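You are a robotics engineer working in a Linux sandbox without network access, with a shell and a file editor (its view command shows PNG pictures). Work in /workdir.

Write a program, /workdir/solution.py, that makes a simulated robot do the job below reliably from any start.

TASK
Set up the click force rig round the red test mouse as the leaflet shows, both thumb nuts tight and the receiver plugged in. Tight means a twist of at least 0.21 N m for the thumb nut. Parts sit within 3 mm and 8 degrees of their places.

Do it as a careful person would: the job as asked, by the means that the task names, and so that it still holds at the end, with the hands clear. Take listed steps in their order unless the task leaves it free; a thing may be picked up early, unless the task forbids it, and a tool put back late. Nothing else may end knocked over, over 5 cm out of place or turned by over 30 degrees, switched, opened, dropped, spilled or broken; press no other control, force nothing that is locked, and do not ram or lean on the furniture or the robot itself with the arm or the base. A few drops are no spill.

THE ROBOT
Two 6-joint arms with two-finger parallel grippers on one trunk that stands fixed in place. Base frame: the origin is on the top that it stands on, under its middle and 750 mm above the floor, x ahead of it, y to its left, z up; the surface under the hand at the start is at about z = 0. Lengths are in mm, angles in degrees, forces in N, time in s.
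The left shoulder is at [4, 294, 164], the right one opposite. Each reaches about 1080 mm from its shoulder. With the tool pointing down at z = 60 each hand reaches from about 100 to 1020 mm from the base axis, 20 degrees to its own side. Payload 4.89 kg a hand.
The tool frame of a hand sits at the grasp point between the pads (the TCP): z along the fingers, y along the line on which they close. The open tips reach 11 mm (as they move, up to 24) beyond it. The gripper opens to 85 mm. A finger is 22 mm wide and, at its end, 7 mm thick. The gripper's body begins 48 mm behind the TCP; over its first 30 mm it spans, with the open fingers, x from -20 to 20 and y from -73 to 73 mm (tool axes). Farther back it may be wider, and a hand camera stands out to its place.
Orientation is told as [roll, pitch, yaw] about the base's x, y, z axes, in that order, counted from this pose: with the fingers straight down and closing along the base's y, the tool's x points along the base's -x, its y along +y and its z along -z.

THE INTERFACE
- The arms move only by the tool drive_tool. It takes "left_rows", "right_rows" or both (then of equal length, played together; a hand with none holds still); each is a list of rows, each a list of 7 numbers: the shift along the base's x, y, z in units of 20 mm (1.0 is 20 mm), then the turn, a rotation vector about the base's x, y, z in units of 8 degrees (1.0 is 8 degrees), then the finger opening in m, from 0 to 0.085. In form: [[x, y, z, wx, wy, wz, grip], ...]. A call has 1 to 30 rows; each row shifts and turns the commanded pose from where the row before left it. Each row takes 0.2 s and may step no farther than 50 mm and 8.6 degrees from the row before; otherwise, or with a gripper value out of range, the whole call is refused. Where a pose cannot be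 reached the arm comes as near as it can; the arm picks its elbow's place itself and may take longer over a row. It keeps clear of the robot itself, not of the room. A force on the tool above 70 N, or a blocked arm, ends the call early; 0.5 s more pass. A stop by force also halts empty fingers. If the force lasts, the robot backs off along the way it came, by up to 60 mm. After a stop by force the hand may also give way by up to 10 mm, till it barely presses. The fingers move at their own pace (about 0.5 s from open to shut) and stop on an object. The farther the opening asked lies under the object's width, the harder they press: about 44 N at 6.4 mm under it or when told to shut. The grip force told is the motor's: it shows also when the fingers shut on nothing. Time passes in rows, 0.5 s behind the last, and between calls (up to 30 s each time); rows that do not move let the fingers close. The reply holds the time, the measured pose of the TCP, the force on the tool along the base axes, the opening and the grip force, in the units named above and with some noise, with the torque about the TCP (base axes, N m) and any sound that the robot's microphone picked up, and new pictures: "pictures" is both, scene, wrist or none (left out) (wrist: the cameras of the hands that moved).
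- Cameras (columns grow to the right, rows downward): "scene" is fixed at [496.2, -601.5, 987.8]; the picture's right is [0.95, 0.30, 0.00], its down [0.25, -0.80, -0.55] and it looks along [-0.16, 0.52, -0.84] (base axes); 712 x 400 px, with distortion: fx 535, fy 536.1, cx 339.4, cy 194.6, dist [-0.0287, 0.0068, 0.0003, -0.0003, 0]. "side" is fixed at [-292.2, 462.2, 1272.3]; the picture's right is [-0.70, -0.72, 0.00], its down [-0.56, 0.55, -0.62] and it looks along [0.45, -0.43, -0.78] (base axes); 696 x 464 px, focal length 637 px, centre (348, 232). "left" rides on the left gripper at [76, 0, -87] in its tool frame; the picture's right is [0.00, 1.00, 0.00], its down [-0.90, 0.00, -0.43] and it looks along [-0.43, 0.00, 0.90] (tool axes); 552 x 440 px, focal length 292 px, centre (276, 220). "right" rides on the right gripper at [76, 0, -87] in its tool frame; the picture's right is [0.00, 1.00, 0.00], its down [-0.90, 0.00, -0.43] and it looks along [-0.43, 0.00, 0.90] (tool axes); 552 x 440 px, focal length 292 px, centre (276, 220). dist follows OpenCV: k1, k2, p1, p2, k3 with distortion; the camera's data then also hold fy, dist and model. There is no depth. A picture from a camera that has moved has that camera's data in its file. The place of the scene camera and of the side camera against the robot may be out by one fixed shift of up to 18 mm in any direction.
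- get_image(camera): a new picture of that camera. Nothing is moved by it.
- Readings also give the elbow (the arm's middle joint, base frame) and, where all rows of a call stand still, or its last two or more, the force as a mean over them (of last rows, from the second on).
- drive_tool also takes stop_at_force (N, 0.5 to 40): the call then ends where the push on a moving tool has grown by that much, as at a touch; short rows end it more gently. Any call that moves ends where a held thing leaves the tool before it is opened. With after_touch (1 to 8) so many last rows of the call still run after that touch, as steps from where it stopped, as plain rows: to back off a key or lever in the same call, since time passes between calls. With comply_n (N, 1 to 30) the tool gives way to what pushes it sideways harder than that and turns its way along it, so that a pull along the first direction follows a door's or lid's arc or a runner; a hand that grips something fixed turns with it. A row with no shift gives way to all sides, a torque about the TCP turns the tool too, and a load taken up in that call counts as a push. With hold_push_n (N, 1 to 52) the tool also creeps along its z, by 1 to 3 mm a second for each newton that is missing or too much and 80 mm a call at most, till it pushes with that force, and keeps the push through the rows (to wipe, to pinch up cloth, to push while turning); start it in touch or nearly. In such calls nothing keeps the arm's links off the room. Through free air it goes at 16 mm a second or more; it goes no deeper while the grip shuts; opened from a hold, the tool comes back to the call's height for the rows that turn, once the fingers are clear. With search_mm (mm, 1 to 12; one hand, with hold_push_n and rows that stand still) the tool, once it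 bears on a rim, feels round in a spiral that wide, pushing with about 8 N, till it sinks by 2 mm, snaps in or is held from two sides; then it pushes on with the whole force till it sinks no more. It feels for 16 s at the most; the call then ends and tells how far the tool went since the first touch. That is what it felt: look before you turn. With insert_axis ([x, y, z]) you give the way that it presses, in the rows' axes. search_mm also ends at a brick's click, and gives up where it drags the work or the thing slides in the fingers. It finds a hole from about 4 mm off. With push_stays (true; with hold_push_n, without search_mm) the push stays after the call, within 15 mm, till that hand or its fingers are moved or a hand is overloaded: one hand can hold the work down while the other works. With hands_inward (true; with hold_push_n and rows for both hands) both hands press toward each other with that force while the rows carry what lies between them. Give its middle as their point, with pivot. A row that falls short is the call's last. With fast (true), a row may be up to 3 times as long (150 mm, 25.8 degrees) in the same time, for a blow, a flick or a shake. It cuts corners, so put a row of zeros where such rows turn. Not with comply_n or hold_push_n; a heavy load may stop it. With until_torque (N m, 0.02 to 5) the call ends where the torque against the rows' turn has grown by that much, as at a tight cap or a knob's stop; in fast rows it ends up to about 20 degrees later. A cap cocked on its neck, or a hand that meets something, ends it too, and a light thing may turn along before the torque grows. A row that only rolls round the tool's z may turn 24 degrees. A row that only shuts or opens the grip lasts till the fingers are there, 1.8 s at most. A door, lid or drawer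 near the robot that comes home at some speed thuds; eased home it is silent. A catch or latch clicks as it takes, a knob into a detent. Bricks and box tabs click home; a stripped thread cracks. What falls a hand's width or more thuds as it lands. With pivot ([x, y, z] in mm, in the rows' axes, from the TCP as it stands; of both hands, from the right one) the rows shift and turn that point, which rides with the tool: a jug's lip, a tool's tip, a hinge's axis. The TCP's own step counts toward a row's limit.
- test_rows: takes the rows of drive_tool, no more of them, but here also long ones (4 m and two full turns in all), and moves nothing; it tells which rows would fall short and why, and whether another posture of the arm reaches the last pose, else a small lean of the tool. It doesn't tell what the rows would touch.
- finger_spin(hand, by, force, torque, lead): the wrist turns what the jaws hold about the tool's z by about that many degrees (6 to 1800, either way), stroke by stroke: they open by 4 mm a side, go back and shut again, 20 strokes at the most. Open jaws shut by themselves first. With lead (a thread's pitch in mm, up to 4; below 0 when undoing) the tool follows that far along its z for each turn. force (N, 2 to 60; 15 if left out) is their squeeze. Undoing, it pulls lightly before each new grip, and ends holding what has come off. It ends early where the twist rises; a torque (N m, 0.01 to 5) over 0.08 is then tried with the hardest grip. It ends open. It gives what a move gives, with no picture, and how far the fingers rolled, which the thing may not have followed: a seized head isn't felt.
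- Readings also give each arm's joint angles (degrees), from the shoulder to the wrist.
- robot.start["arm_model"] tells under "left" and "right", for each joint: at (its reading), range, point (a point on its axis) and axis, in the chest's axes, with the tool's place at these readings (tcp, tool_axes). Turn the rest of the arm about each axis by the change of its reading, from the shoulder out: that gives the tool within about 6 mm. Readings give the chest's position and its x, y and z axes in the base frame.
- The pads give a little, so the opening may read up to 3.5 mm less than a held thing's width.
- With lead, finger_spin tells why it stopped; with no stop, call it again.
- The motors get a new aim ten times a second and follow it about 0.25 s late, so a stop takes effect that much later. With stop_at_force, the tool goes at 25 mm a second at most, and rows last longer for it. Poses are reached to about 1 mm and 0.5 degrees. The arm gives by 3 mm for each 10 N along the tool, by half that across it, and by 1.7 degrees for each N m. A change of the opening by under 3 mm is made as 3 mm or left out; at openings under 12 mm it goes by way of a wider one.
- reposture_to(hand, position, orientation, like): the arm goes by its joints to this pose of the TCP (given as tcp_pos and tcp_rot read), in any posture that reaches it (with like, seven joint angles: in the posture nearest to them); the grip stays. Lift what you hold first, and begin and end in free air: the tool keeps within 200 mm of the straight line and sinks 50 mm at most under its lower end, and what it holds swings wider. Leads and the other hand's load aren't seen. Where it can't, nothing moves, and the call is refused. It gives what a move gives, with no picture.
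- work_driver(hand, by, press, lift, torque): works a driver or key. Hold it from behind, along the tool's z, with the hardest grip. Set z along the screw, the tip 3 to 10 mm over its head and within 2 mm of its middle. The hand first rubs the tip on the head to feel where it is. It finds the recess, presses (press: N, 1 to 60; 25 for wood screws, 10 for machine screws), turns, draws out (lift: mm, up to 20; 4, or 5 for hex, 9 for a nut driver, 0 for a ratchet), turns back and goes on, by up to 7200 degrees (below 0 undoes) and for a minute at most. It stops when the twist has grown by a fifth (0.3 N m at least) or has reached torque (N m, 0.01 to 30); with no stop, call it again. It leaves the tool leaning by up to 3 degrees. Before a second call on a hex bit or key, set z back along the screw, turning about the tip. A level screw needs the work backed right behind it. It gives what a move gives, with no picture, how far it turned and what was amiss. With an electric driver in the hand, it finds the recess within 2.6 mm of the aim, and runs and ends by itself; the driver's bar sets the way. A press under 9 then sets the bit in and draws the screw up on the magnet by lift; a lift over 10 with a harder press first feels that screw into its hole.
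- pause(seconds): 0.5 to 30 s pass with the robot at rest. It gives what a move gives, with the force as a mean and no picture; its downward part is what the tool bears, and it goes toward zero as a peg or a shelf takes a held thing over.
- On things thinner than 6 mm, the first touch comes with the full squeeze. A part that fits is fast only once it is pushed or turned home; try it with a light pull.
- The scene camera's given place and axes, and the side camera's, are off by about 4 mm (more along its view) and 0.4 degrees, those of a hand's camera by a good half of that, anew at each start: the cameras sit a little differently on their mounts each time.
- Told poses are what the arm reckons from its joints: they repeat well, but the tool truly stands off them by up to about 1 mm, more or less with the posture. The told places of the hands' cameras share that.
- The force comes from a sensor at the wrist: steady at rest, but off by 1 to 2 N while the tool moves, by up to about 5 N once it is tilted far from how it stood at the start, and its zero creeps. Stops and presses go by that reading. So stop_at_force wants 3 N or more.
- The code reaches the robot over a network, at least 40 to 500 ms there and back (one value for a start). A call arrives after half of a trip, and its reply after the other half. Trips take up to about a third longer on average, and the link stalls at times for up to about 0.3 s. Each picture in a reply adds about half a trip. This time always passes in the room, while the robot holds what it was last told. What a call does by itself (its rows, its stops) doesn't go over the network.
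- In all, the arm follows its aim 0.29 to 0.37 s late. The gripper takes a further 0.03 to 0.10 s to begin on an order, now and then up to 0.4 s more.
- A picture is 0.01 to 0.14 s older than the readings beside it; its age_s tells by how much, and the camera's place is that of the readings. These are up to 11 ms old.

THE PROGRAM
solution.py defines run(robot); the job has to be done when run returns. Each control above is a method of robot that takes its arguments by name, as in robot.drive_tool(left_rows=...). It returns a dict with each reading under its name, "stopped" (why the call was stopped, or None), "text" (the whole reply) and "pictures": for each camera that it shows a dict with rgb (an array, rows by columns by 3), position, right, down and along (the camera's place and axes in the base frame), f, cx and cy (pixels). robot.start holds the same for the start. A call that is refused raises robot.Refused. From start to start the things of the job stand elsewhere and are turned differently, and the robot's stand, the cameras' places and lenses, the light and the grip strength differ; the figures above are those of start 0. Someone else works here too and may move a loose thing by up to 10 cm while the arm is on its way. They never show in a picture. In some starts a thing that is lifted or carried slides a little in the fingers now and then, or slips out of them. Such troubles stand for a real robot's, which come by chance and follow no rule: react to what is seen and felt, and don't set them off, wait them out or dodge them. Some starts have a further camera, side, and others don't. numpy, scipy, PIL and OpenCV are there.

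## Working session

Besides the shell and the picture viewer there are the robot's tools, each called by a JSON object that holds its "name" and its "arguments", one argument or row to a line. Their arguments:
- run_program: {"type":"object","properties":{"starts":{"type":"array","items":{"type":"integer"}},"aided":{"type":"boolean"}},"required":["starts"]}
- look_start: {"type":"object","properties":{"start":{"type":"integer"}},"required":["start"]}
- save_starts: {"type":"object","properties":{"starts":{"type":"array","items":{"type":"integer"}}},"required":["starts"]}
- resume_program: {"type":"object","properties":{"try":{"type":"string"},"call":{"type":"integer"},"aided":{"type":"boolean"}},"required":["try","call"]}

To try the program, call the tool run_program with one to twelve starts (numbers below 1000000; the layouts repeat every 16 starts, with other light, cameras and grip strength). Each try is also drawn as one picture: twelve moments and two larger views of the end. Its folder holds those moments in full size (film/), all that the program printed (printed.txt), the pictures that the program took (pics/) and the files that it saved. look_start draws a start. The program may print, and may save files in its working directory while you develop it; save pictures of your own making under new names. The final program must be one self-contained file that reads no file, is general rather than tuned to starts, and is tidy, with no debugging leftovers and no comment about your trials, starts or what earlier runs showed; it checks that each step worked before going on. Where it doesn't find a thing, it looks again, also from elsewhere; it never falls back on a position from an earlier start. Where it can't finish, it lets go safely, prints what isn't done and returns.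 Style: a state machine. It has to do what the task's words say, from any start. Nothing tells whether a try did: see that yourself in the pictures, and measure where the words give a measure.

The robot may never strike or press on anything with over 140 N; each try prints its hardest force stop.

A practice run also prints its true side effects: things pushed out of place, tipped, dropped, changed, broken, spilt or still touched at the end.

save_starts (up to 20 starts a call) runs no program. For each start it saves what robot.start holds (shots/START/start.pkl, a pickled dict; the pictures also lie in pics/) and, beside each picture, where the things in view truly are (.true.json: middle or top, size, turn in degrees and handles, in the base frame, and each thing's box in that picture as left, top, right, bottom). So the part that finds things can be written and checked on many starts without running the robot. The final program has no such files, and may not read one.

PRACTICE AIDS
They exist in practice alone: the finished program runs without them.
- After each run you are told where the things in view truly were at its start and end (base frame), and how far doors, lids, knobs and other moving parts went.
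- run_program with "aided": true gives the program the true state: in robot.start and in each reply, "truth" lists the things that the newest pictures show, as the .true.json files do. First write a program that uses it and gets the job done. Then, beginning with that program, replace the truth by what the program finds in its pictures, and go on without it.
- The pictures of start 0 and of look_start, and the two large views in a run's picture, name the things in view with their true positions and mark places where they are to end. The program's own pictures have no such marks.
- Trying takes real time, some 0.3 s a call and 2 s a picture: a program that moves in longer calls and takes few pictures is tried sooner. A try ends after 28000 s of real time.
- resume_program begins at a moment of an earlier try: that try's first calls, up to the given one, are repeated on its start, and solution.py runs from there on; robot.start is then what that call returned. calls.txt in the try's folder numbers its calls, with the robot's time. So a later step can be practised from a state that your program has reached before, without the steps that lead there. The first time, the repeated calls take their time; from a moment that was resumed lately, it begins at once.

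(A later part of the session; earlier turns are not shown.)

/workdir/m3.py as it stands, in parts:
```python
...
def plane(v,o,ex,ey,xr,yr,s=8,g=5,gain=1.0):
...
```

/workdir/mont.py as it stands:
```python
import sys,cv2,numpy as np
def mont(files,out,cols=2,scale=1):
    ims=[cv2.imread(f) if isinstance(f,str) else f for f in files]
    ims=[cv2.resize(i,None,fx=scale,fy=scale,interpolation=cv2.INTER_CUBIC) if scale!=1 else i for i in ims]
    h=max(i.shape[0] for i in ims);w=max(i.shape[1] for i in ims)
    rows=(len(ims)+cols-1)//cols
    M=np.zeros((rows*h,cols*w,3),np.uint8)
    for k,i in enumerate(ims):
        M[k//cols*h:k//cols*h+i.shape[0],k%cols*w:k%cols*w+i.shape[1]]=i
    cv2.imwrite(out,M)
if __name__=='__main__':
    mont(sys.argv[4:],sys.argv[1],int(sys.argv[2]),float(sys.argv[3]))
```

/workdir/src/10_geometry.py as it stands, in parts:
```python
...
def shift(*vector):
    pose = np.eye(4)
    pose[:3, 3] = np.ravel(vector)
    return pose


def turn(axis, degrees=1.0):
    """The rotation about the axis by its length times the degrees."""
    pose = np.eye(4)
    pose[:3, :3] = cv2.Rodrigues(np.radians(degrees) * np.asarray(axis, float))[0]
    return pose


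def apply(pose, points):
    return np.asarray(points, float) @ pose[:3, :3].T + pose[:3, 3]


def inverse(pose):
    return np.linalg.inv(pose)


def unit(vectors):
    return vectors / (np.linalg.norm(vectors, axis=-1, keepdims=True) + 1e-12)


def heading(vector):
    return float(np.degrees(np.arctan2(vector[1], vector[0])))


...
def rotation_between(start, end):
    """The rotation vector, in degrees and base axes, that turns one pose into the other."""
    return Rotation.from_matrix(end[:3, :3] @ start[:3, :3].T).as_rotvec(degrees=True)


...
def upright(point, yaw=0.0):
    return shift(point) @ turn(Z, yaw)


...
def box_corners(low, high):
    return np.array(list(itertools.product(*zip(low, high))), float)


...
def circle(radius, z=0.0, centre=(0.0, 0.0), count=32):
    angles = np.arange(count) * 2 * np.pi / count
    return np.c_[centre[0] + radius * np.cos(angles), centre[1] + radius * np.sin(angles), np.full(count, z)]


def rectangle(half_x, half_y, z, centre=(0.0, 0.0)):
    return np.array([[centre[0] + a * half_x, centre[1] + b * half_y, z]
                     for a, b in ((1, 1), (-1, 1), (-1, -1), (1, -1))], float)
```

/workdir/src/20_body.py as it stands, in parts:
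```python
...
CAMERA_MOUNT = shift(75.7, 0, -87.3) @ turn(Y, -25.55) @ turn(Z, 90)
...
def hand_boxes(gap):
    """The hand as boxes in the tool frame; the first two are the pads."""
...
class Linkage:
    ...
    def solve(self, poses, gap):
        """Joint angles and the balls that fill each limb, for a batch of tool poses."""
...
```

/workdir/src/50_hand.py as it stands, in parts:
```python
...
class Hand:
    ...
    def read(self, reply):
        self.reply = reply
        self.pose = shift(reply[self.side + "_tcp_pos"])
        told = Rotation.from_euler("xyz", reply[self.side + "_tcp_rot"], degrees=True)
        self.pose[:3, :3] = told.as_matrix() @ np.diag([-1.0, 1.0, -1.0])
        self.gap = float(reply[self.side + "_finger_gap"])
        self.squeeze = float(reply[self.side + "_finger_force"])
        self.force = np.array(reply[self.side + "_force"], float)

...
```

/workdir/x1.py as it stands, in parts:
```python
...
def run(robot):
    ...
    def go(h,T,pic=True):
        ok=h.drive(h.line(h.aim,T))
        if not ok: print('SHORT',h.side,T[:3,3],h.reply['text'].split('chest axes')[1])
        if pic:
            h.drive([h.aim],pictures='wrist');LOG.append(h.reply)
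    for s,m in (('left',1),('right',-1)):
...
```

View /workdir/v/a.png

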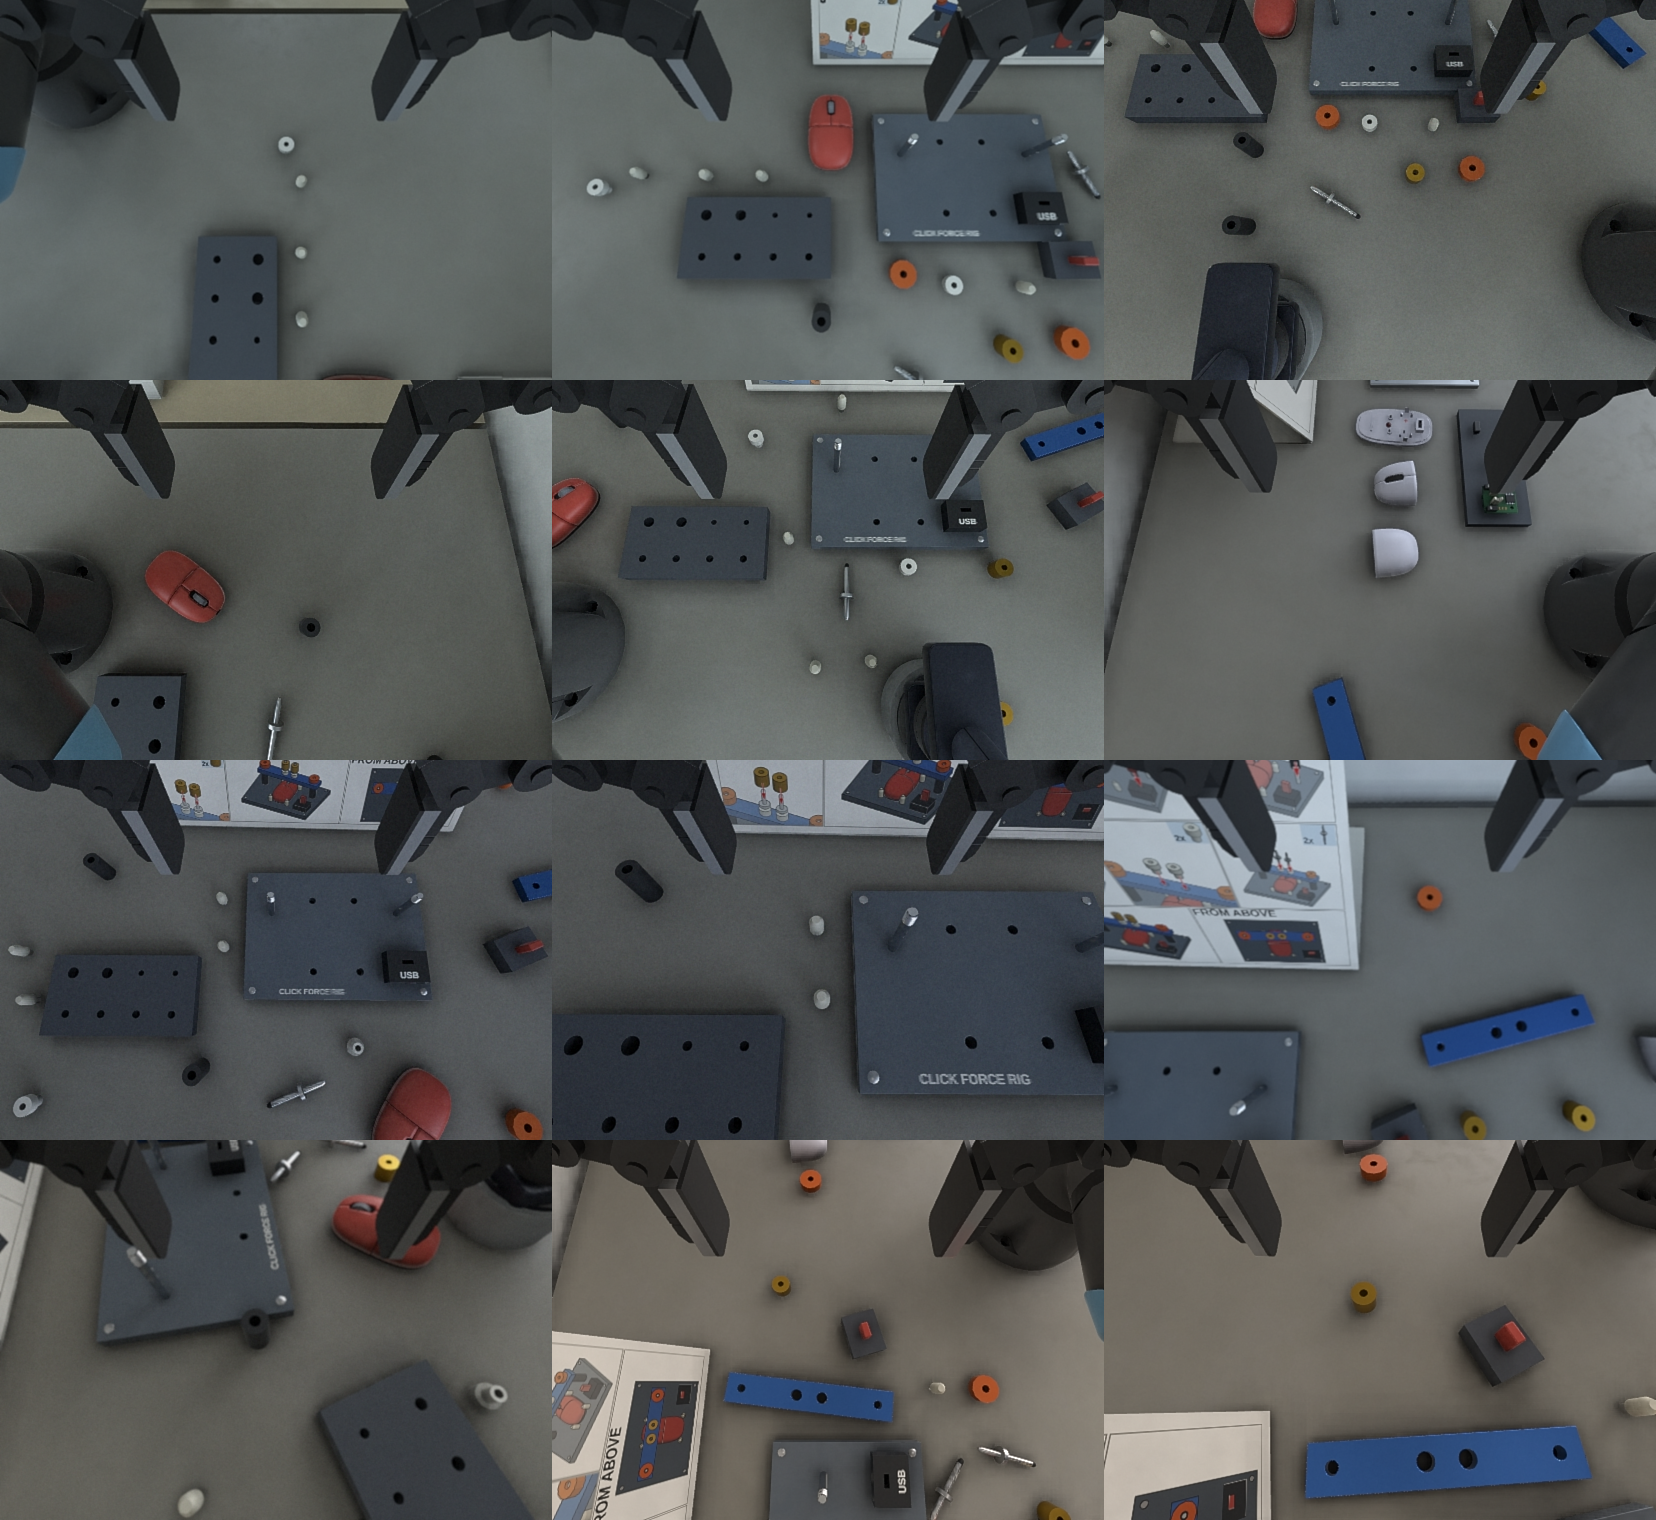

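```bash
cd /workdir; cat > src/30_shapes.py <<'E'
# ---------------------------------------------------------------------------- shapes of the things

# For each paint, the direction in RGB in which it stands out from what lies round it.
CONTRAST = {
    "white": (0.33, 0.33, 0.33), "steel": (0.33, 0.33, 0.33), "black": (-0.33, -0.33, -0.33),
    "slate": (-0.9, -0.3, 0.4), "hole": (-0.33, -0.33, -0.33), "red": (0.6, -0.4, -0.2),
    "orange": (0.5, 0.0, -0.5), "brass": (0.4, 0.2, -0.6), "blue": (-0.6, 0.0, 0.5),
}


class Piece:
    """A convex solid in one paint; one with no paint only hides and obstructs."""

    def __init__(self, paint, points):
        hull = ConvexHull(points)
        self.paint, self.points = paint, np.asarray(points, float)[hull.vertices]
        self.planes = np.unique(hull.equations.round(4), axis=0)
        self.centre = (self.points.min(0) + self.points.max(0)) / 2
        self.radius = np.linalg.norm(self.points - self.centre, axis=1).max()

    def entry(self, eye, points):
        """Where each ray from the eye enters the solid: 1 at its point, infinite for a miss."""
        rays, entry = points - eye, np.full(len(points), np.inf)
        to_centre = self.centre - eye
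        near = to_centre @ to_centre - (unit(rays) @ to_centre) ** 2 < self.radius ** 2
        if near.any():
            slope = rays[near] @ self.planes[:, :3].T
            share = -(self.planes[:, :3] @ eye + self.planes[:, 3]) / np.where(slope == 0, 1e-9, slope)
            enter, leave = np.where(slope < 0, share, 0).max(1), np.where(slope >= 0, share, np.inf).min(1)
            entry[near] = np.where(enter < leave, enter, np.inf)
        return entry

    def skin(self):
        """Points that cover the surface."""
        low, high = self.points.min(0), self.points.max(0)
        pitch = np.clip(self.radius / 12, 1.5, 6.0)
        ticks = [np.linspace(a, b, int((b - a) / pitch) + 2) for a, b in zip(low, high)]
        grid = np.stack(np.meshgrid(*ticks), axis=-1).reshape(-1, 3)
        heights = grid @ self.planes[:, :3].T + self.planes[:, 3]
        height, face = heights.max(1), heights.argmax(1)
        shell = (height < 0.01) & (height > -0.9 * pitch)
        return np.vstack([self.points[::3], (grid - height[:, None] * self.planes[face, :3])[shell]])


class Shape:
    """Convex pieces, and the rims of holes with the way that each faces."""

    def __init__(self, pieces, holes=()):
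        self.pieces, self.holes = pieces, holes
        self.points = np.vstack([piece.points for piece in pieces])
        self.skin = np.vstack([piece.skin() for piece in pieces])
        self.centre = (self.points.min(0) + self.points.max(0)) / 2
        self.radius = np.linalg.norm(self.points - self.centre, axis=1).max()
        self.boxes = np.array([[piece.points.min(0), piece.points.max(0)] for piece in pieces])


def lathed(paint, profile, centre=(0.0, 0.0)):
    return Piece(paint, np.vstack([circle(radius, z, centre) for z, radius in profile]))


def block(paint, half_x, half_y, bottom, top, centre=(0.0, 0.0)):
    return Piece(paint, np.vstack([rectangle(half_x, half_y, z, centre) for z in (bottom, top)]))


def bore(radius, top, centre=(0.0, 0.0)):
    return [(circle(radius, top, centre), Z), (circle(radius, 0.0, centre), -Z)]


def mouse_layers(layers):
    """Rounded outlines, each given by its height, rear, front and half width."""
    along, across = circle(1.0, count=48)[:, :2].T
    power = 2 / np.where(along > 0, 2.6, 3.0)
    along, across = np.sign(along) * np.abs(along) ** power, np.sign(across) * np.abs(across) ** power
    return np.vstack([np.c_[(front + rear + along * (front - rear)) / 2, across * half, np.full(48, z)]
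                      for z, rear, front, half in layers])


# The rig's frame lies on the table under the middle of the plate, x toward the posts.
PLATE_TOP, POST_TOP, SOCKET_TOP = 14.0, 79.0, 32.0
PIN_HOLES = [(41.27, 26.45), (41.27, -26.45), (-48.07, 27.85), (-48.07, -27.85)]
POSTS = [(25.0, 78.0), (25.0, -78.0)]
GUIDES = [(25.0, 14.5), (25.0, -14.5)]
SOCKET = (-38.0, -78.0)
RACK_HOLES = [(x, y) for x in (25.0, -25.0) for y in (60.0, 20.0, -20.0, -60.0)]
LEAFLET_BOARD = shift(0, 0, 4) @ turn(Y, -55)

SHAPES = {
    "plate": Shape([block("slate", 80, 110, 0, PLATE_TOP), block("black", 18, 23, PLATE_TOP, SOCKET_TOP, (-43, -78))]
                   + [lathed(None, [(PLATE_TOP, 4), (66, 4)], at) for at in POSTS]
                   + [lathed("steel", [(66, 4), (76, 4), (POST_TOP, 3)], at) for at in POSTS]
                   + [lathed("white", [(PLATE_TOP, 4), (PLATE_TOP + 1, 4)], at) for at in rectangle(70, 100, 0)],
                   [(circle(4.2, PLATE_TOP, at), Z) for at in PIN_HOLES]
                   + [(rectangle(2.6, 6.35, SOCKET_TOP, SOCKET), Z)]),
    "rack": Shape([block("black", 45, 85, 0, 20)],
                  [(circle(radius, 20, at), Z) for at, radius in zip(RACK_HOLES, (6.3, 6.3, 3.3, 3.3) + (4.3,) * 4)]),
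    "holder": Shape([block("black", 19, 24, 0, 20)]),
    "leaflet": Shape([Piece("white", apply(LEAFLET_BOARD, box_corners((0, -205, -3), (280, 205, 0)))),
                      block(None, 80, 205, 0, 3, (85, 0))]),
    "mast": Shape([lathed("black", [(0, 45), (85, 45)]), block("black", 82, 28, 85, 107, (-4, 0))]),
    "pin": Shape([lathed("steel", [(0, 2.8), (1.2, 3.9), (9, 3.9)]), lathed("white", [(9, 6), (23, 6), (28.5, 3.4)])]),
    "spacer": Shape([lathed("black", [(0, 10), (40, 10)])], bore(4.4, 40)),
    "nut": Shape([lathed("orange", [(0, 14.8), (15, 14.8)])], bore(3.9, 15)),
    "bush": Shape([lathed("white", [(0, 5.9), (10, 5.9)]), lathed("white", [(10, 9.5), (20, 9.5)])], bore(3.3, 20)),
    "weight": Shape([lathed("brass", [(0, 11), (18, 11)])], bore(3.3, 18)),
    "plunger": Shape([lathed("black", [(0, 1), (1.5, 2.3), (4.5, 3)]), lathed("steel", [(4.5, 3), (37.5, 3)]),
                      lathed("steel", [(37.5, 9), (41.5, 9)]), lathed("steel", [(41.5, 3), (66, 3), (69, 1.6)])]),
    "bridge": Shape([block("blue", 16, 95, 0, 12)],
                    [rim for y, radius in ((78, 4.6), (-78, 4.6), (14.5, 6.2), (-14.5, 6.2))
                     for rim in bore(radius, 12, (0, y))]),
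    "receiver": Shape([block("steel", 2.25, 6, 0, 11), block("red", 4, 8, 11, 33)]),
    "mouse": Shape([Piece(None, mouse_layers([(0, -48, 48, 26), (5, -49, 49, 27)])),
                    Piece("red", mouse_layers([(5, -50, 50, 28), (12, -50, 50, 28), (18, -48.5, 47, 27),
                                               (24, -43, 36, 23), (29, -32, 18, 15), (32, -16, 0, 5)]))]),
}


@dataclass(eq=False)
class Thing:
    kind: str
    pose: np.ndarray
    score: float = 1.0
    failures: int = 0

    @property
    def shape(self):
        return SHAPES[self.kind]

    @property
    def centre(self):
        return apply(self.pose, self.shape.centre)


E
cat > src/40_vision.py <<'E'
# ---------------------------------------------------------------------------- fitting shapes to pictures

class View:
    """A picture of a hand's camera, with the part of it that the robot leaves clear."""

    def __init__(self, picture, hand, robot_balls=()):
        self.hand, self.focal = hand, float(picture["f"])
        self.middle = np.array([picture["cx"], picture["cy"]]) - 0.5
        image = cv2.GaussianBlur(picture["rgb"].astype(np.float32), (0, 0), 0.6) + 6
        tint = np.median((image / image.mean(axis=2, keepdims=True))[:260:4, ::4], axis=(0, 1))
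        self.image = image / tint
        self.told = shift(picture["position"])
        axes = np.array([picture["right"], picture["down"], picture["along"]]).T
        self.told[:3, :3] = Rotation.from_matrix(axes).as_matrix()
        self.place(hand.mount_error)
        self.clear = np.ones(image.shape[:2], np.uint8)
        self.mask_robot(hand.gap, robot_balls)

    def place(self, mount_error):
        """Sets the camera's pose, in the frame of the arm's own readings."""
        nominal = shift(-self.hand.camera_offset) @ self.told
        self.tool = nominal @ inverse(CAMERA_MOUNT)
        self.pose = nominal @ shift(mount_error[:3]) @ turn(mount_error[3:])
        self.eye = self.pose[:3, 3]

    def mask_robot(self, gap, balls):
        for low, high in hand_boxes(gap)[:-2]:
            self.fill(self.clear, apply(self.tool, box_corners(np.maximum(low, (-99, -99, -100)), high)), 0)
        for *centre, radius in balls:
            if self.depth(centre) > radius + 20:
                facing = turn(np.cross(Z, unit(centre - self.eye)), 0)
                facing[:3, :3] = np.linalg.svd([centre - self.eye])[2][::-1].T
                self.fill(self.clear, apply(shift(centre) @ facing, circle(1.25 * radius, count=12)), 0)
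        self.clear = cv2.erode(self.clear, np.ones((3, 3), np.uint8), borderValue=0)

    def depth(self, points):
        return (np.asarray(points) - self.eye) @ self.pose[:3, 2]

    def scale(self, point):
        """Pixels for each mm at the point."""
        return self.focal / max(self.depth(point), 20.0)

    def project(self, points):
        local = (np.asarray(points) - self.eye) @ self.pose[:3, :3]
        return local[..., :2] / np.maximum(local[..., 2:], 5.0) * self.focal + self.middle

    def on_level(self, pixels, z):
        """Where the pixels' rays meet a level plane."""
        flat = (np.asarray(pixels, float) - self.middle) / self.focal
        rays = flat @ self.pose[:3, :2].T + self.pose[:3, 2]
        return self.eye + rays * (z - self.eye[2]) / np.minimum(rays[..., 2:], -1e-3)

    def shows(self, pixels):
        rows, columns = self.clear.shape
        at = np.clip(np.round(pixels), 0, (columns - 1, rows - 1)).astype(int)
        return self.clear[at[..., 1], at[..., 0]] > 0

    def fill(self, canvas, points, value):
        hull = cv2.convexHull(np.round(self.project(points)).astype(np.int32))
        cv2.fillConvexPoly(canvas, hull, value)

    def silhouette(self, things, margin=0):
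        canvas = np.zeros_like(self.clear)
        for thing in things:
            for piece in thing.shape.pieces:
                self.fill(canvas, apply(thing.pose, piece.points), 1)
        return cv2.dilate(canvas, np.ones((2 * margin + 1,) * 2, np.uint8)) > 0

    def sample(self, pixels):
        return cv2.remap(self.image, pixels.astype(np.float32), None, cv2.INTER_CUBIC, borderMode=cv2.BORDER_REPLICATE)


def hidden(eye, points, things):
    covered = np.zeros(len(points), bool)
    directions = unit(points - eye)
    for thing in things:
        to_centre = thing.centre - eye
        if (to_centre @ to_centre - (directions @ to_centre) ** 2 < thing.shape.radius ** 2).any():
            back = inverse(thing.pose)
            for piece in thing.shape.pieces:
                covered |= piece.entry(apply(back, eye), apply(back, points)) < 0.985
    return covered


def along_loop(points, pixels):
    """Points about two pixels apart on a closed outline, and its outward normals in the picture."""
    sides = np.roll(pixels, -1, axis=0) - pixels
    lengths = np.linalg.norm(sides, axis=1) + 1e-9
    ends = np.cumsum(lengths)
    count = int(np.clip(ends[-1] / 2, 8, 110))
    marks = (np.arange(count) + 0.5) * ends[-1] / count
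    side = np.searchsorted(ends, marks)
    share = (1 - (ends[side] - marks) / lengths[side])[:, None]
    normals = unit(sides[side, ::-1] * (1, -1))
    normals *= np.sign((normals * (pixels[side] - pixels.mean(0))).sum(1, keepdims=True))
    return points[side] * (1 - share) + points[(side + 1) % len(points)] * share, normals


class Outline:
    """The edges that a thing should show in a view, and the edges that the picture has near them."""
    PITCH = 0.5

    def __init__(self, thing, view, others=(), within=None):
        eye = apply(inverse(thing.pose), view.eye)
        loops = [(None, "hole", rim) for rim, facing in thing.shape.holes if unit(eye - rim[0]) @ facing > 0.3]
        for piece in thing.shape.pieces:
            if piece.paint:
                pixels = view.project(apply(thing.pose, piece.points)).astype(np.float32)
                loops.append((piece, piece.paint, piece.points[cv2.convexHull(pixels, returnPoints=False).ravel()]))
        points, normals, paints = [], [], []
        for owner, paint, loop in loops:
            spots, outward = along_loop(loop, view.project(apply(thing.pose, loop)))
            seen = np.ones(len(spots), bool)
            for piece in thing.shape.pieces:
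                if piece is not owner:
                    seen &= piece.entry(eye, spots) > (9.0 if piece.paint == paint else 0.995)
            points.append(spots[seen])
            normals.append(outward[seen])
            paints += [paint] * int(seen.sum())
        points = apply(thing.pose, np.vstack(points))
        seen = view.shows(view.project(points))
        seen[seen] = ~hidden(view.eye, points[seen], others)
        if within is not None:
            seen &= np.linalg.norm(points - within[0], axis=1) < within[1]
        self.view, self.share = view, seen.mean()
        self.points, self.normals, self.paints = points[seen], np.vstack(normals)[seen], np.array(paints)[seen]
        self.pixels = view.project(self.points)

    def scan(self, span):
        """Offsets and strengths (0 to 1) of the picture's edges along each normal."""
        steps = np.arange(-int(span / self.PITCH) - 3, int(span / self.PITCH) + 4) * self.PITCH
        colours = self.view.sample(self.pixels[:, None] + steps[:, None] * self.normals[:, None])
        level = np.einsum("nsc,nc->ns", colours, np.array([CONTRAST[paint] for paint in self.paints]))
        drop = level[:, :-4] - level[:, 4:]
        drop = np.where((self.paints == "steel")[:, None], np.maximum(drop, -0.7 * drop), drop)
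        before, peak, after = drop[:, :-2], drop[:, 1:-1], drop[:, 2:]
        is_edge = (peak > before) & (peak >= after) & (peak > 0)
        offsets = steps[3:-3] + is_edge * self.PITCH * (before - after) / np.minimum(2 * (before + after - 2 * peak), -1e-6)
        contrast = peak / (colours[:, 3:-3].mean(axis=2) + 15)
        return offsets, is_edge * contrast ** 2 / (contrast ** 2 + 0.07 ** 2)

    def slopes(self, freedoms, pivot):
        """Pixels that each edge moves outward for a unit of each freedom."""
        moved = [self.points + free[:3] + np.cross(np.radians(free[3:]), self.points - pivot) for free in freedoms]
        return ((self.view.project(moved) - self.pixels) * self.normals).sum(axis=2).T


def sliding(*directions):
    return [np.r_[direction, 0, 0, 0] for direction in directions]


def turning(thing, *axes):
    """Turns of the size that move the thing's ends by 1 mm."""
    return [np.r_[0, 0, 0, np.degrees(axis / thing.shape.radius)] for axis in axes]


@dataclass
class Fit:
    pose: np.ndarray
    score: float = 0.0
    share: float = 0.0
    edges: int = 0


def best_shift(slopes, strengths, reach, scale):
    """The step on a grid that lays the outline on the most edges, and that grid's pitch in pixels."""
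    count = int(min(np.ceil(reach * scale), {1: 30, 2: 14, 3: 7}.get(slopes.shape[1], 2)))
    grid = np.array(list(itertools.product(np.linspace(-reach, reach, 2 * count + 1), repeat=slopes.shape[1])))
    pitch = max(reach * scale / count, 1.0)
    width = 0.8 * pitch / Outline.PITCH
    votes = np.minimum(cv2.GaussianBlur(strengths, (6 * int(width) + 7, 1), width) * width * 2.5, 1.0)
    columns = np.clip(np.round(grid @ slopes.T / Outline.PITCH).astype(int) + votes.shape[1] // 2, 0, votes.shape[1] - 1)
    tally = votes[np.arange(len(votes)), columns].mean(axis=1) - 0.02 * (grid ** 2).sum(axis=1) / reach ** 2
    return grid[tally.argmax()], pitch


def fit(thing, views, freedoms, reach, others=(), within=None, stiffness=0.3):
    """Moves the thing along the freedoms, by up to the reach, till its outline lies on the pictures' edges."""
    pose, freedoms = thing.pose, np.array(freedoms)
    others = [other for other in others if other is not thing]
    for search in [reach] + [reach / 3] * (reach > 4) + [0.0]:
        trial = Thing(thing.kind, pose)
        outlines = [Outline(trial, view, others, within) for view in views]
        outlines = [outline for outline in outlines if len(outline.points) >= 6]
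        if not outlines:
            return Fit(pose)
        scale = max(outline.view.scale(outline.points.mean(axis=0)) for outline in outlines)
        scans = [outline.scan(1.8 * search * scale + 4) for outline in outlines]
        offsets, strengths = (np.vstack(parts) for parts in zip(*scans))
        slopes = np.vstack([outline.slopes(freedoms, trial.centre) for outline in outlines])
        step, slack = best_shift(slopes, strengths, search, scale) if search else (np.zeros(len(freedoms)), 1.0)
        for tolerance in np.geomspace(1.2 * slack, 0.55 + 0.12 * scale, 6):
            pull = strengths * np.exp(-0.5 * ((offsets - (slopes @ step)[:, None]) / tolerance) ** 2)
            weights, wanted = pull.max(axis=1), offsets[np.arange(len(pull)), pull.argmax(axis=1)]
            weighted = slopes.T * weights
            step = np.linalg.solve(weighted @ slopes + stiffness * np.eye(len(step)), weighted @ wanted)
        move = step @ freedoms
        pose = shift(trial.centre + move[:3]) @ turn(move[3:]) @ shift(-trial.centre) @ pose
    return Fit(pose, float(weights.mean()), max(outline.share for outline in outlines), len(weights))


E
cat > dev.py <<'E'
import pickle,re,glob,collections,time,sys,json
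for _f in sorted(glob.glob('/workdir/src/*.py')):exec(compile(open(_f).read(),_f,'exec'))
from mont import mont
np.set_printoptions(suppress=True,linewidth=200,precision=2)
class FH:
    def __init__(s):s.mount_error=np.zeros(6);s.camera_offset=np.zeros(3);s.gap=85
def views_of(path,H=None):
    H=H or {'left':FH(),'right':FH()};out=[]
    for d in pickle.load(open(path,'rb')):
        for c,p in d['pictures'].items():
            H[c].gap=d[c+'_finger_gap'];v=View(p,H[c]);v.side=c;v.d=d;out.append(v)
    return out
def bgr(v):
    im=v.image-6;return np.ascontiguousarray(np.clip(im*120/np.median(im[:250]),0,255).astype(np.uint8)[:,:,::-1])
def overlay(v,things,others=(),crop=None,s=4,size=None):
    im=bgr(v);im[v.clear==0]=im[v.clear==0]*np.array([1,1,.8])+np.array([0,0,40])
    if crop is None:x0,y0,w,h=0,0,552,440
    else:
        c=v.project(crop[0]);r=int(crop[1]*v.scale(crop[0]));x0,y0,w,h=int(c[0])-r,int(c[1])-r,2*r,2*r
        if size:s=size/w
    M=np.array([[s,0,(-x0+.5)*s-.5],[0,s,(-y0+.5)*s-.5]],float);im=cv2.warpAffine(im,M,(int(round(w*s)),int(round(h*s))),flags=cv2.INTER_CUBIC)
    for t in things:
        o=Outline(t,v,[x for x in others if x is not t])
        for p in o.pixels@M[:,:2].T+M[:,2]:cv2.circle(im,(int(p[0]*16),int(p[1]*16)),12 if s>2 else 1,(0,255,0),-1,cv2.LINE_AA,4)
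    im=np.ascontiguousarray(im[::-1,::-1])
    if crop is None:
        for t in things:
            p=v.project(t.centre)@M[:,:2].T+M[:,2]
            if np.abs(p).max()<3000:cv2.putText(im,'%s %.2f'%(t.kind[:4],t.score),(int(im.shape[1]-p[0])+8,int(im.shape[0]-p[1])-8),0,.4,(0,255,255))
    return im
E
cat > m6.py <<'E'
exec(open('dev.py').read())
H={'left':FH(),'right':FH()};H['left'].mount_error=np.load('k2.npy')
A=views_of('runs/004_start2/log.pkl',H);B=views_of('runs/003_start2/log.pkl',H)
pl=Thing('plate',upright([311.1,-30,0.25]))
for v in A[:13]+B[13:15]:
    t=time.time();f=fit(pl,[v],sliding(X,Y,Z)+turning(pl,Z),1.5);print(f.pose[:3,3],round(heading(f.pose[:3,0]),2),round(f.score,2),f.edges,round(time.time()-t,3))
ims=[]
lay=upright([157.7,62.5,8],-164+90+180)@turn(Y,81)@shift(0,0,-34.5)
for k,T,vs in [('pin',upright([98.7,129.5,0]),[B[16],B[18],A[14]]),('bush',upright([218.7,107.5,0]),[B[16],B[17],A[16]]),('weight',upright([145.7,-8.5,0]),[B[16],B[19],A[14]]),('spacer',upright([427.7,-.5,0]),[B[6],B[10],A[9]]),('plunger',lay,[B[16],B[17],A[14]]),('mouse',upright([412.7,187.5,0],92),[B[21],A[15],A[4]]),('receiver',upright([193.7,-164.5,9],16),[B[20],A[13],A[7]]),('holder',upright([193.7,-164.5,0],16),[B[20],A[13],A[7]])]:
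    th=Thing(k,T);t=time.time();f=fit(th,vs,sliding(X,Y)+turning(th,Z),3);th.pose=f.pose;print(k,th.centre,heading(f.pose[:3,0]),f.score,time.time()-t)
    ims+=[overlay(v,[th],crop=(th.centre,th.shape.radius*1.35),size=270) for v in vs]
mont(ims,'v/a.png',6)
E
python3 m6.py
```

```text
[310.74 -29.93   0.56] -0.02 0.68 366 0.024
[310.86 -29.86   0.57] -0.02 0.6 372 0.022
[310.94 -29.94   0.44] 0.02 0.64 398 0.02
[310.95 -29.84   0.41] -0.03 0.59 408 0.023
[310.95 -29.72   0.31] -0.08 0.61 410 0.024
[311.02 -29.69   0.38] -0.05 0.62 447 0.02
[311.37 -29.94   0.52] -0.03 0.65 408 0.02
[311.12 -29.93   0.33] 0.0 0.65 421 0.016
[310.83 -29.85   0.72] -0.06 0.68 355 0.015
[310.96 -29.91   0.76] -0.12 0.65 306 0.014
[311.04 -29.81   0.13] -0.05 0.65 399 0.015
[310.74 -29.93   0.63] -0.01 0.69 250 0.013
[310.77 -29.98   0.9 ] -0.04 0.59 288 0.013
[310.93 -29.81   0.76] 0.0 0.6 394 0.016
[311.44 -29.79   0.51] -0.04 0.69 457 0.018
pin [ 98.6  128.93  14.25] -1.3117879594893749 0.6353275097810825 0.036177635192871094
bush [219.51 107.26  10.  ] -2.5149559249786297 0.9043068108924626 0.02574634552001953
weight [146.7   -9.48   9.  ] -4.485107089605817 0.7424259652344783 0.031149864196777344
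spacer [427.98  -0.89  20.  ] 1.3669324851880142 0.8846781987407655 0.021796226501464844
plunger [157.85  61.18   8.  ] 106.8889914721324 0.44899983472539845 0.058974266052246094
mouse [415.79 186.31  16.  ] 90.91132190919369 0.4343827252089507 0.019824504852294922
receiver [ 194.09 -165.23   25.5 ] 7.980615015750353 0.4605076237348232 0.013061285018920898
holder [ 195.09 -166.12   10.  ] 16.862961952157587 0.39046973792844514 0.016506671905517578
```

View /workdir/v/a.png

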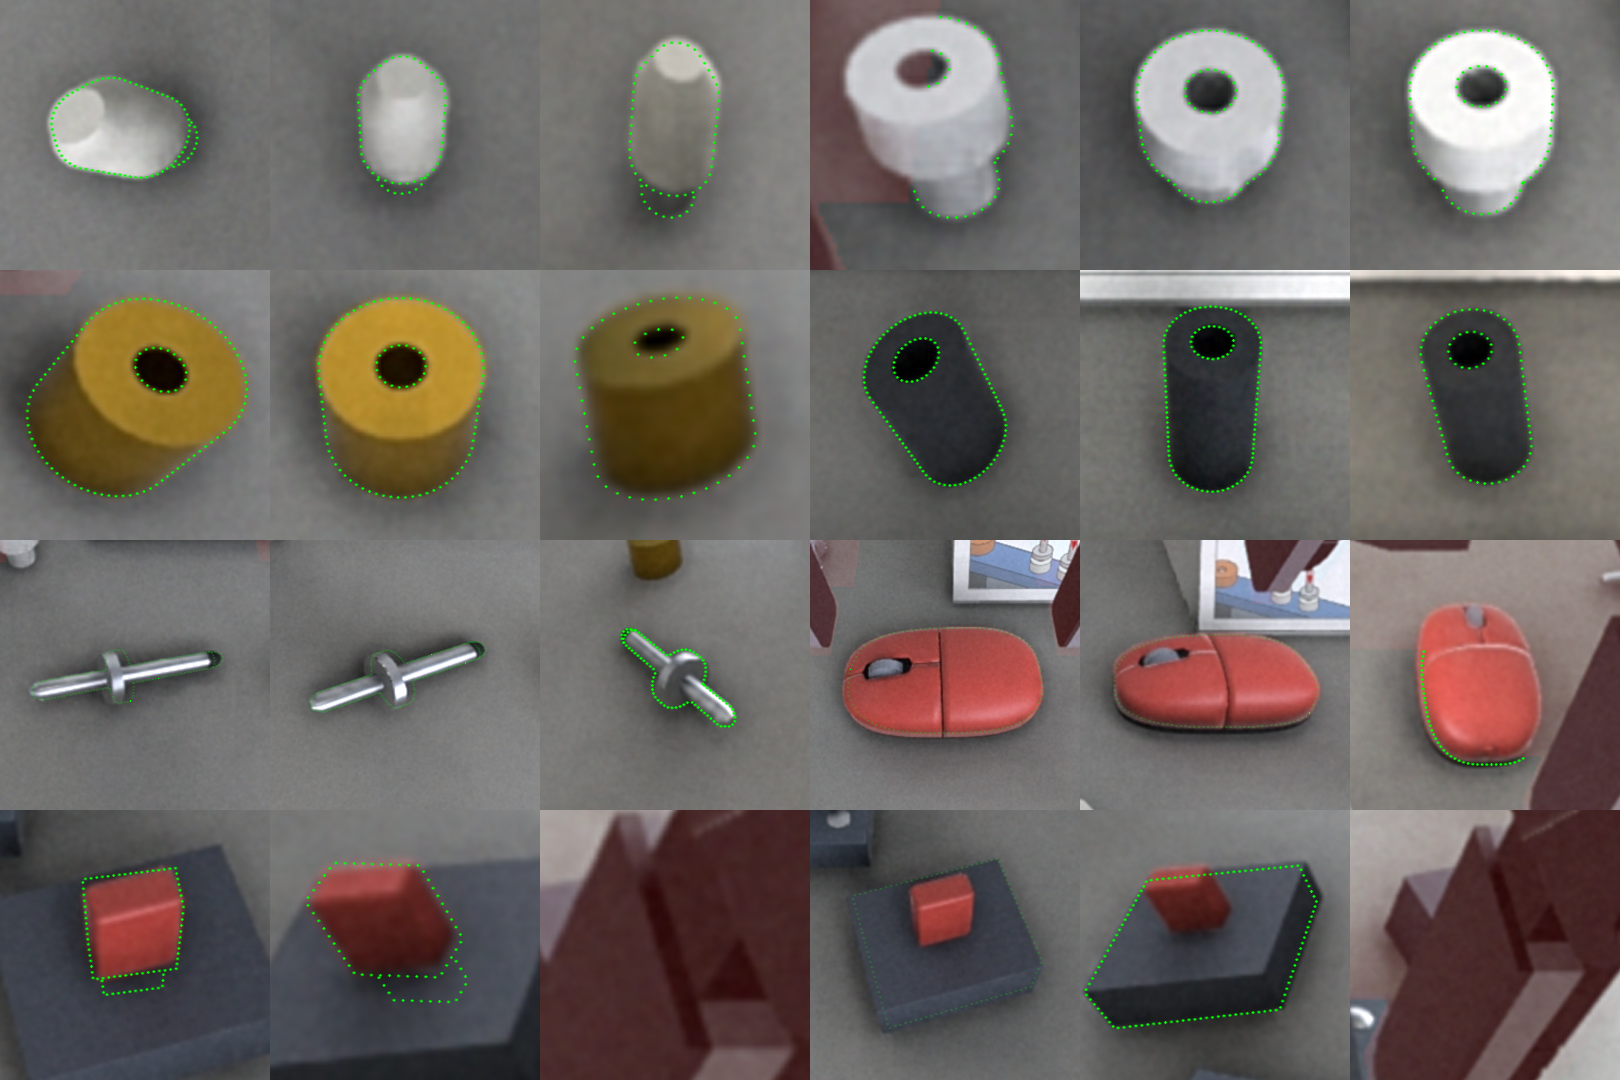

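```bash
cd /workdir; cat > src/45_finding.py <<'E'
def calibrated_mount(plate, views, others):
    """How a hand's camera sits off its told place, from views of the plate at several rolls of the wrist."""
    freedoms = np.array(sliding(X, Y) + turning(plate, Z))
    error = views[0].hand.mount_error.copy()
    found = []
    for view in views:
        pose = fit(plate, [view], sliding(X, Y, Z), 8, others).pose
        pose = fit(Thing("plate", pose), [view], sliding(X, Y, Z) + turning(plate, X, Y, Z), 0, others).pose
        outline = Outline(Thing("plate", pose), view, others)
        offsets, strengths = outline.scan(2)
        pull = strengths * np.exp(-offsets ** 2)
        edge = outline.pixels + outline.normals * offsets[np.arange(len(pull)), pull.argmax(axis=1), None]
        weights = pull.max(axis=1) * np.where(outline.paints == "hole", 1.0, 0.3)
        found.append((view, apply(inverse(pose), outline.points), edge, outline.normals * weights[:, None]))

    def plate_pose(values):
        return shift(values[6], values[7], 0) @ plate.pose @ turn(values[8:11])

    def misfit(values):
        rows = [values[:3] / 20, values[3:6] / 0.8, values[8:10] / 0.3]
        for view, points, edge, normals in found:
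            view.place(values[:6])
            rows.append(((view.project(apply(plate_pose(values), points)) - edge) * normals).sum(axis=1))
        return np.concatenate(rows)

    values = least_squares(misfit, np.r_[error, np.zeros(5)], loss="soft_l1", f_scale=0.3).x
    return values[:6], plate_pose(values), float(np.std(misfit(values)))


# ---------------------------------------------------------------------------- finding things

def dark_spots(view, z):
    """Where small dark spots would lie if they were holes at this level."""
    light = np.log(view.image.mean(axis=2))
    depth = cv2.morphologyEx(light, cv2.MORPH_BLACKHAT, np.ones((15, 15), np.uint8))
    _, _, stats, centres = cv2.connectedComponentsWithStats(((depth > 0.55) & (view.clear > 0)).astype(np.uint8))
    spots = view.on_level(centres[1:], z)
    sizes = stats[1:, 2:4].max(axis=1) / np.array([view.scale(spot) for spot in spots])
    return spots[(sizes > 4) & (sizes < 18)]


def find_by_holes(kind, holes, level, views):
    """The thing whose pattern of holes shows best in the views, or None."""
    holes, best = np.c_[holes, np.full(len(holes), level)], None
    for view in views:
        spots, guesses = dark_spots(view, level), []
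        for first, second in itertools.permutations(spots, 2):
            for a, b in itertools.combinations(holes, 2):
                if abs(np.linalg.norm(second - first) - np.linalg.norm(b - a)) < 2.5:
                    pose = upright(first, heading(second - first) - heading(b - a)) @ shift(-a)
                    matches = (np.linalg.norm(apply(pose, holes)[:, None] - spots, axis=2).min(axis=1) < 3.5).sum()
                    if matches >= max(3, len(holes) - 2) and all(np.abs(pose - other).max() > 1.5 for other in guesses):
                        guesses.append(pose)
        for pose in guesses:
            thing = Thing(kind, pose)
            found = fit(thing, [view], sliding(X, Y, Z) + turning(thing, Z), 2)
            score = found.score * min(1.0, found.share / 0.8)
            if best is None or score > best.score:
                best = Thing(kind, upright(found.pose[:3, 3] * (1, 1, 0), heading(found.pose[:3, 0])), score)
    return best if best and best.score > 0.35 else None


E
cat > m7.py <<'E'
exec(open('dev.py').read())
for s in (16,19,22,26,27,28):
    A=views_of(f'runs/006_start{s}/log.pkl')
    t=time.time()
    S=[v for v in A if v.eye[2]>300]
    pl=find_by_holes('plate',PIN_HOLES,14,S);ra=find_by_holes('rack',RACK_HOLES,20,S)
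    print(s,pl.pose[:2,3],round(heading(pl.pose[:3,0]),1),round(pl.score,2),ra and (apply(inverse(pl.pose),ra.pose[:3,3]),round(heading(ra.pose[:3,0]),1),round(ra.score,2)),time.time()-t)
H={'left':FH(),'right':FH()}
A=views_of('runs/004_start2/log.pkl',H)
pl=Thing('plate',upright([311.1,-30,0]))
for idx in ([0,1,2,3,4],[5,6,7,8],[0,2,4,5,7,8]):
    e,p,r=calibrated_mount(pl,[A[i] for i in idx],[]);print(e,p[:3,3],rotation_between(np.eye(4),p),r)
C=views_of('runs/005_start2/log.pkl',H)
ims=[]
for v in C:
    v.place(e);v.clear[:]=1;v.mask_robot(v.d['left_finger_gap'],[]);ims.append(overlay(v,[],s=1)[:260])
mont(ims,'v/a.png',3)
E
python3 m7.py
```

```text
16 [ 359.22 -130.01] 0.1 0.61 (array([-76.37, 250.07,   0.  ]), -0.0, 0.45) 3.217625379562378
19 [309.87 -80.8 ] 0.1 0.62 (array([-75.24, 250.25,   0.  ]), 0.4, np.float64(0.55)) 4.027007579803467
22 [258.65  22.84] -0.0 0.67 (array([-76.11, 247.12,   0.  ]), 0.0, 0.55) 4.181313514709473
26 [361.99 -31.72] -0.1 0.57 None 1.8589327335357666
27 [310.2  -30.15] -0.3 0.71 (array([-146.31,  258.43,    0.  ]), 14.0, 0.4) 4.144392251968384
28 [355.58  21.42] 0.3 0.5 (array([-71.7 , 252.29,   0.  ]), 0.4, 0.41) 2.301039457321167
[ 1.15  1.03 -1.14 -0.05  0.08 -0.01] [310.95 -29.97   0.  ] [-0.05 -0.17  0.06] 0.10121577098183959
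[ 1.12  0.71 -1.09 -0.14  0.07  0.02] [311.18 -29.94   0.  ] [-0.06 -0.17  0.02] 0.11509589908841154
[ 0.83  1.21 -1.14 -0.01  0.15 -0.  ] [311.09 -29.94   0.  ] [-0.09 -0.21  0.07] 0.11428998722339422
```

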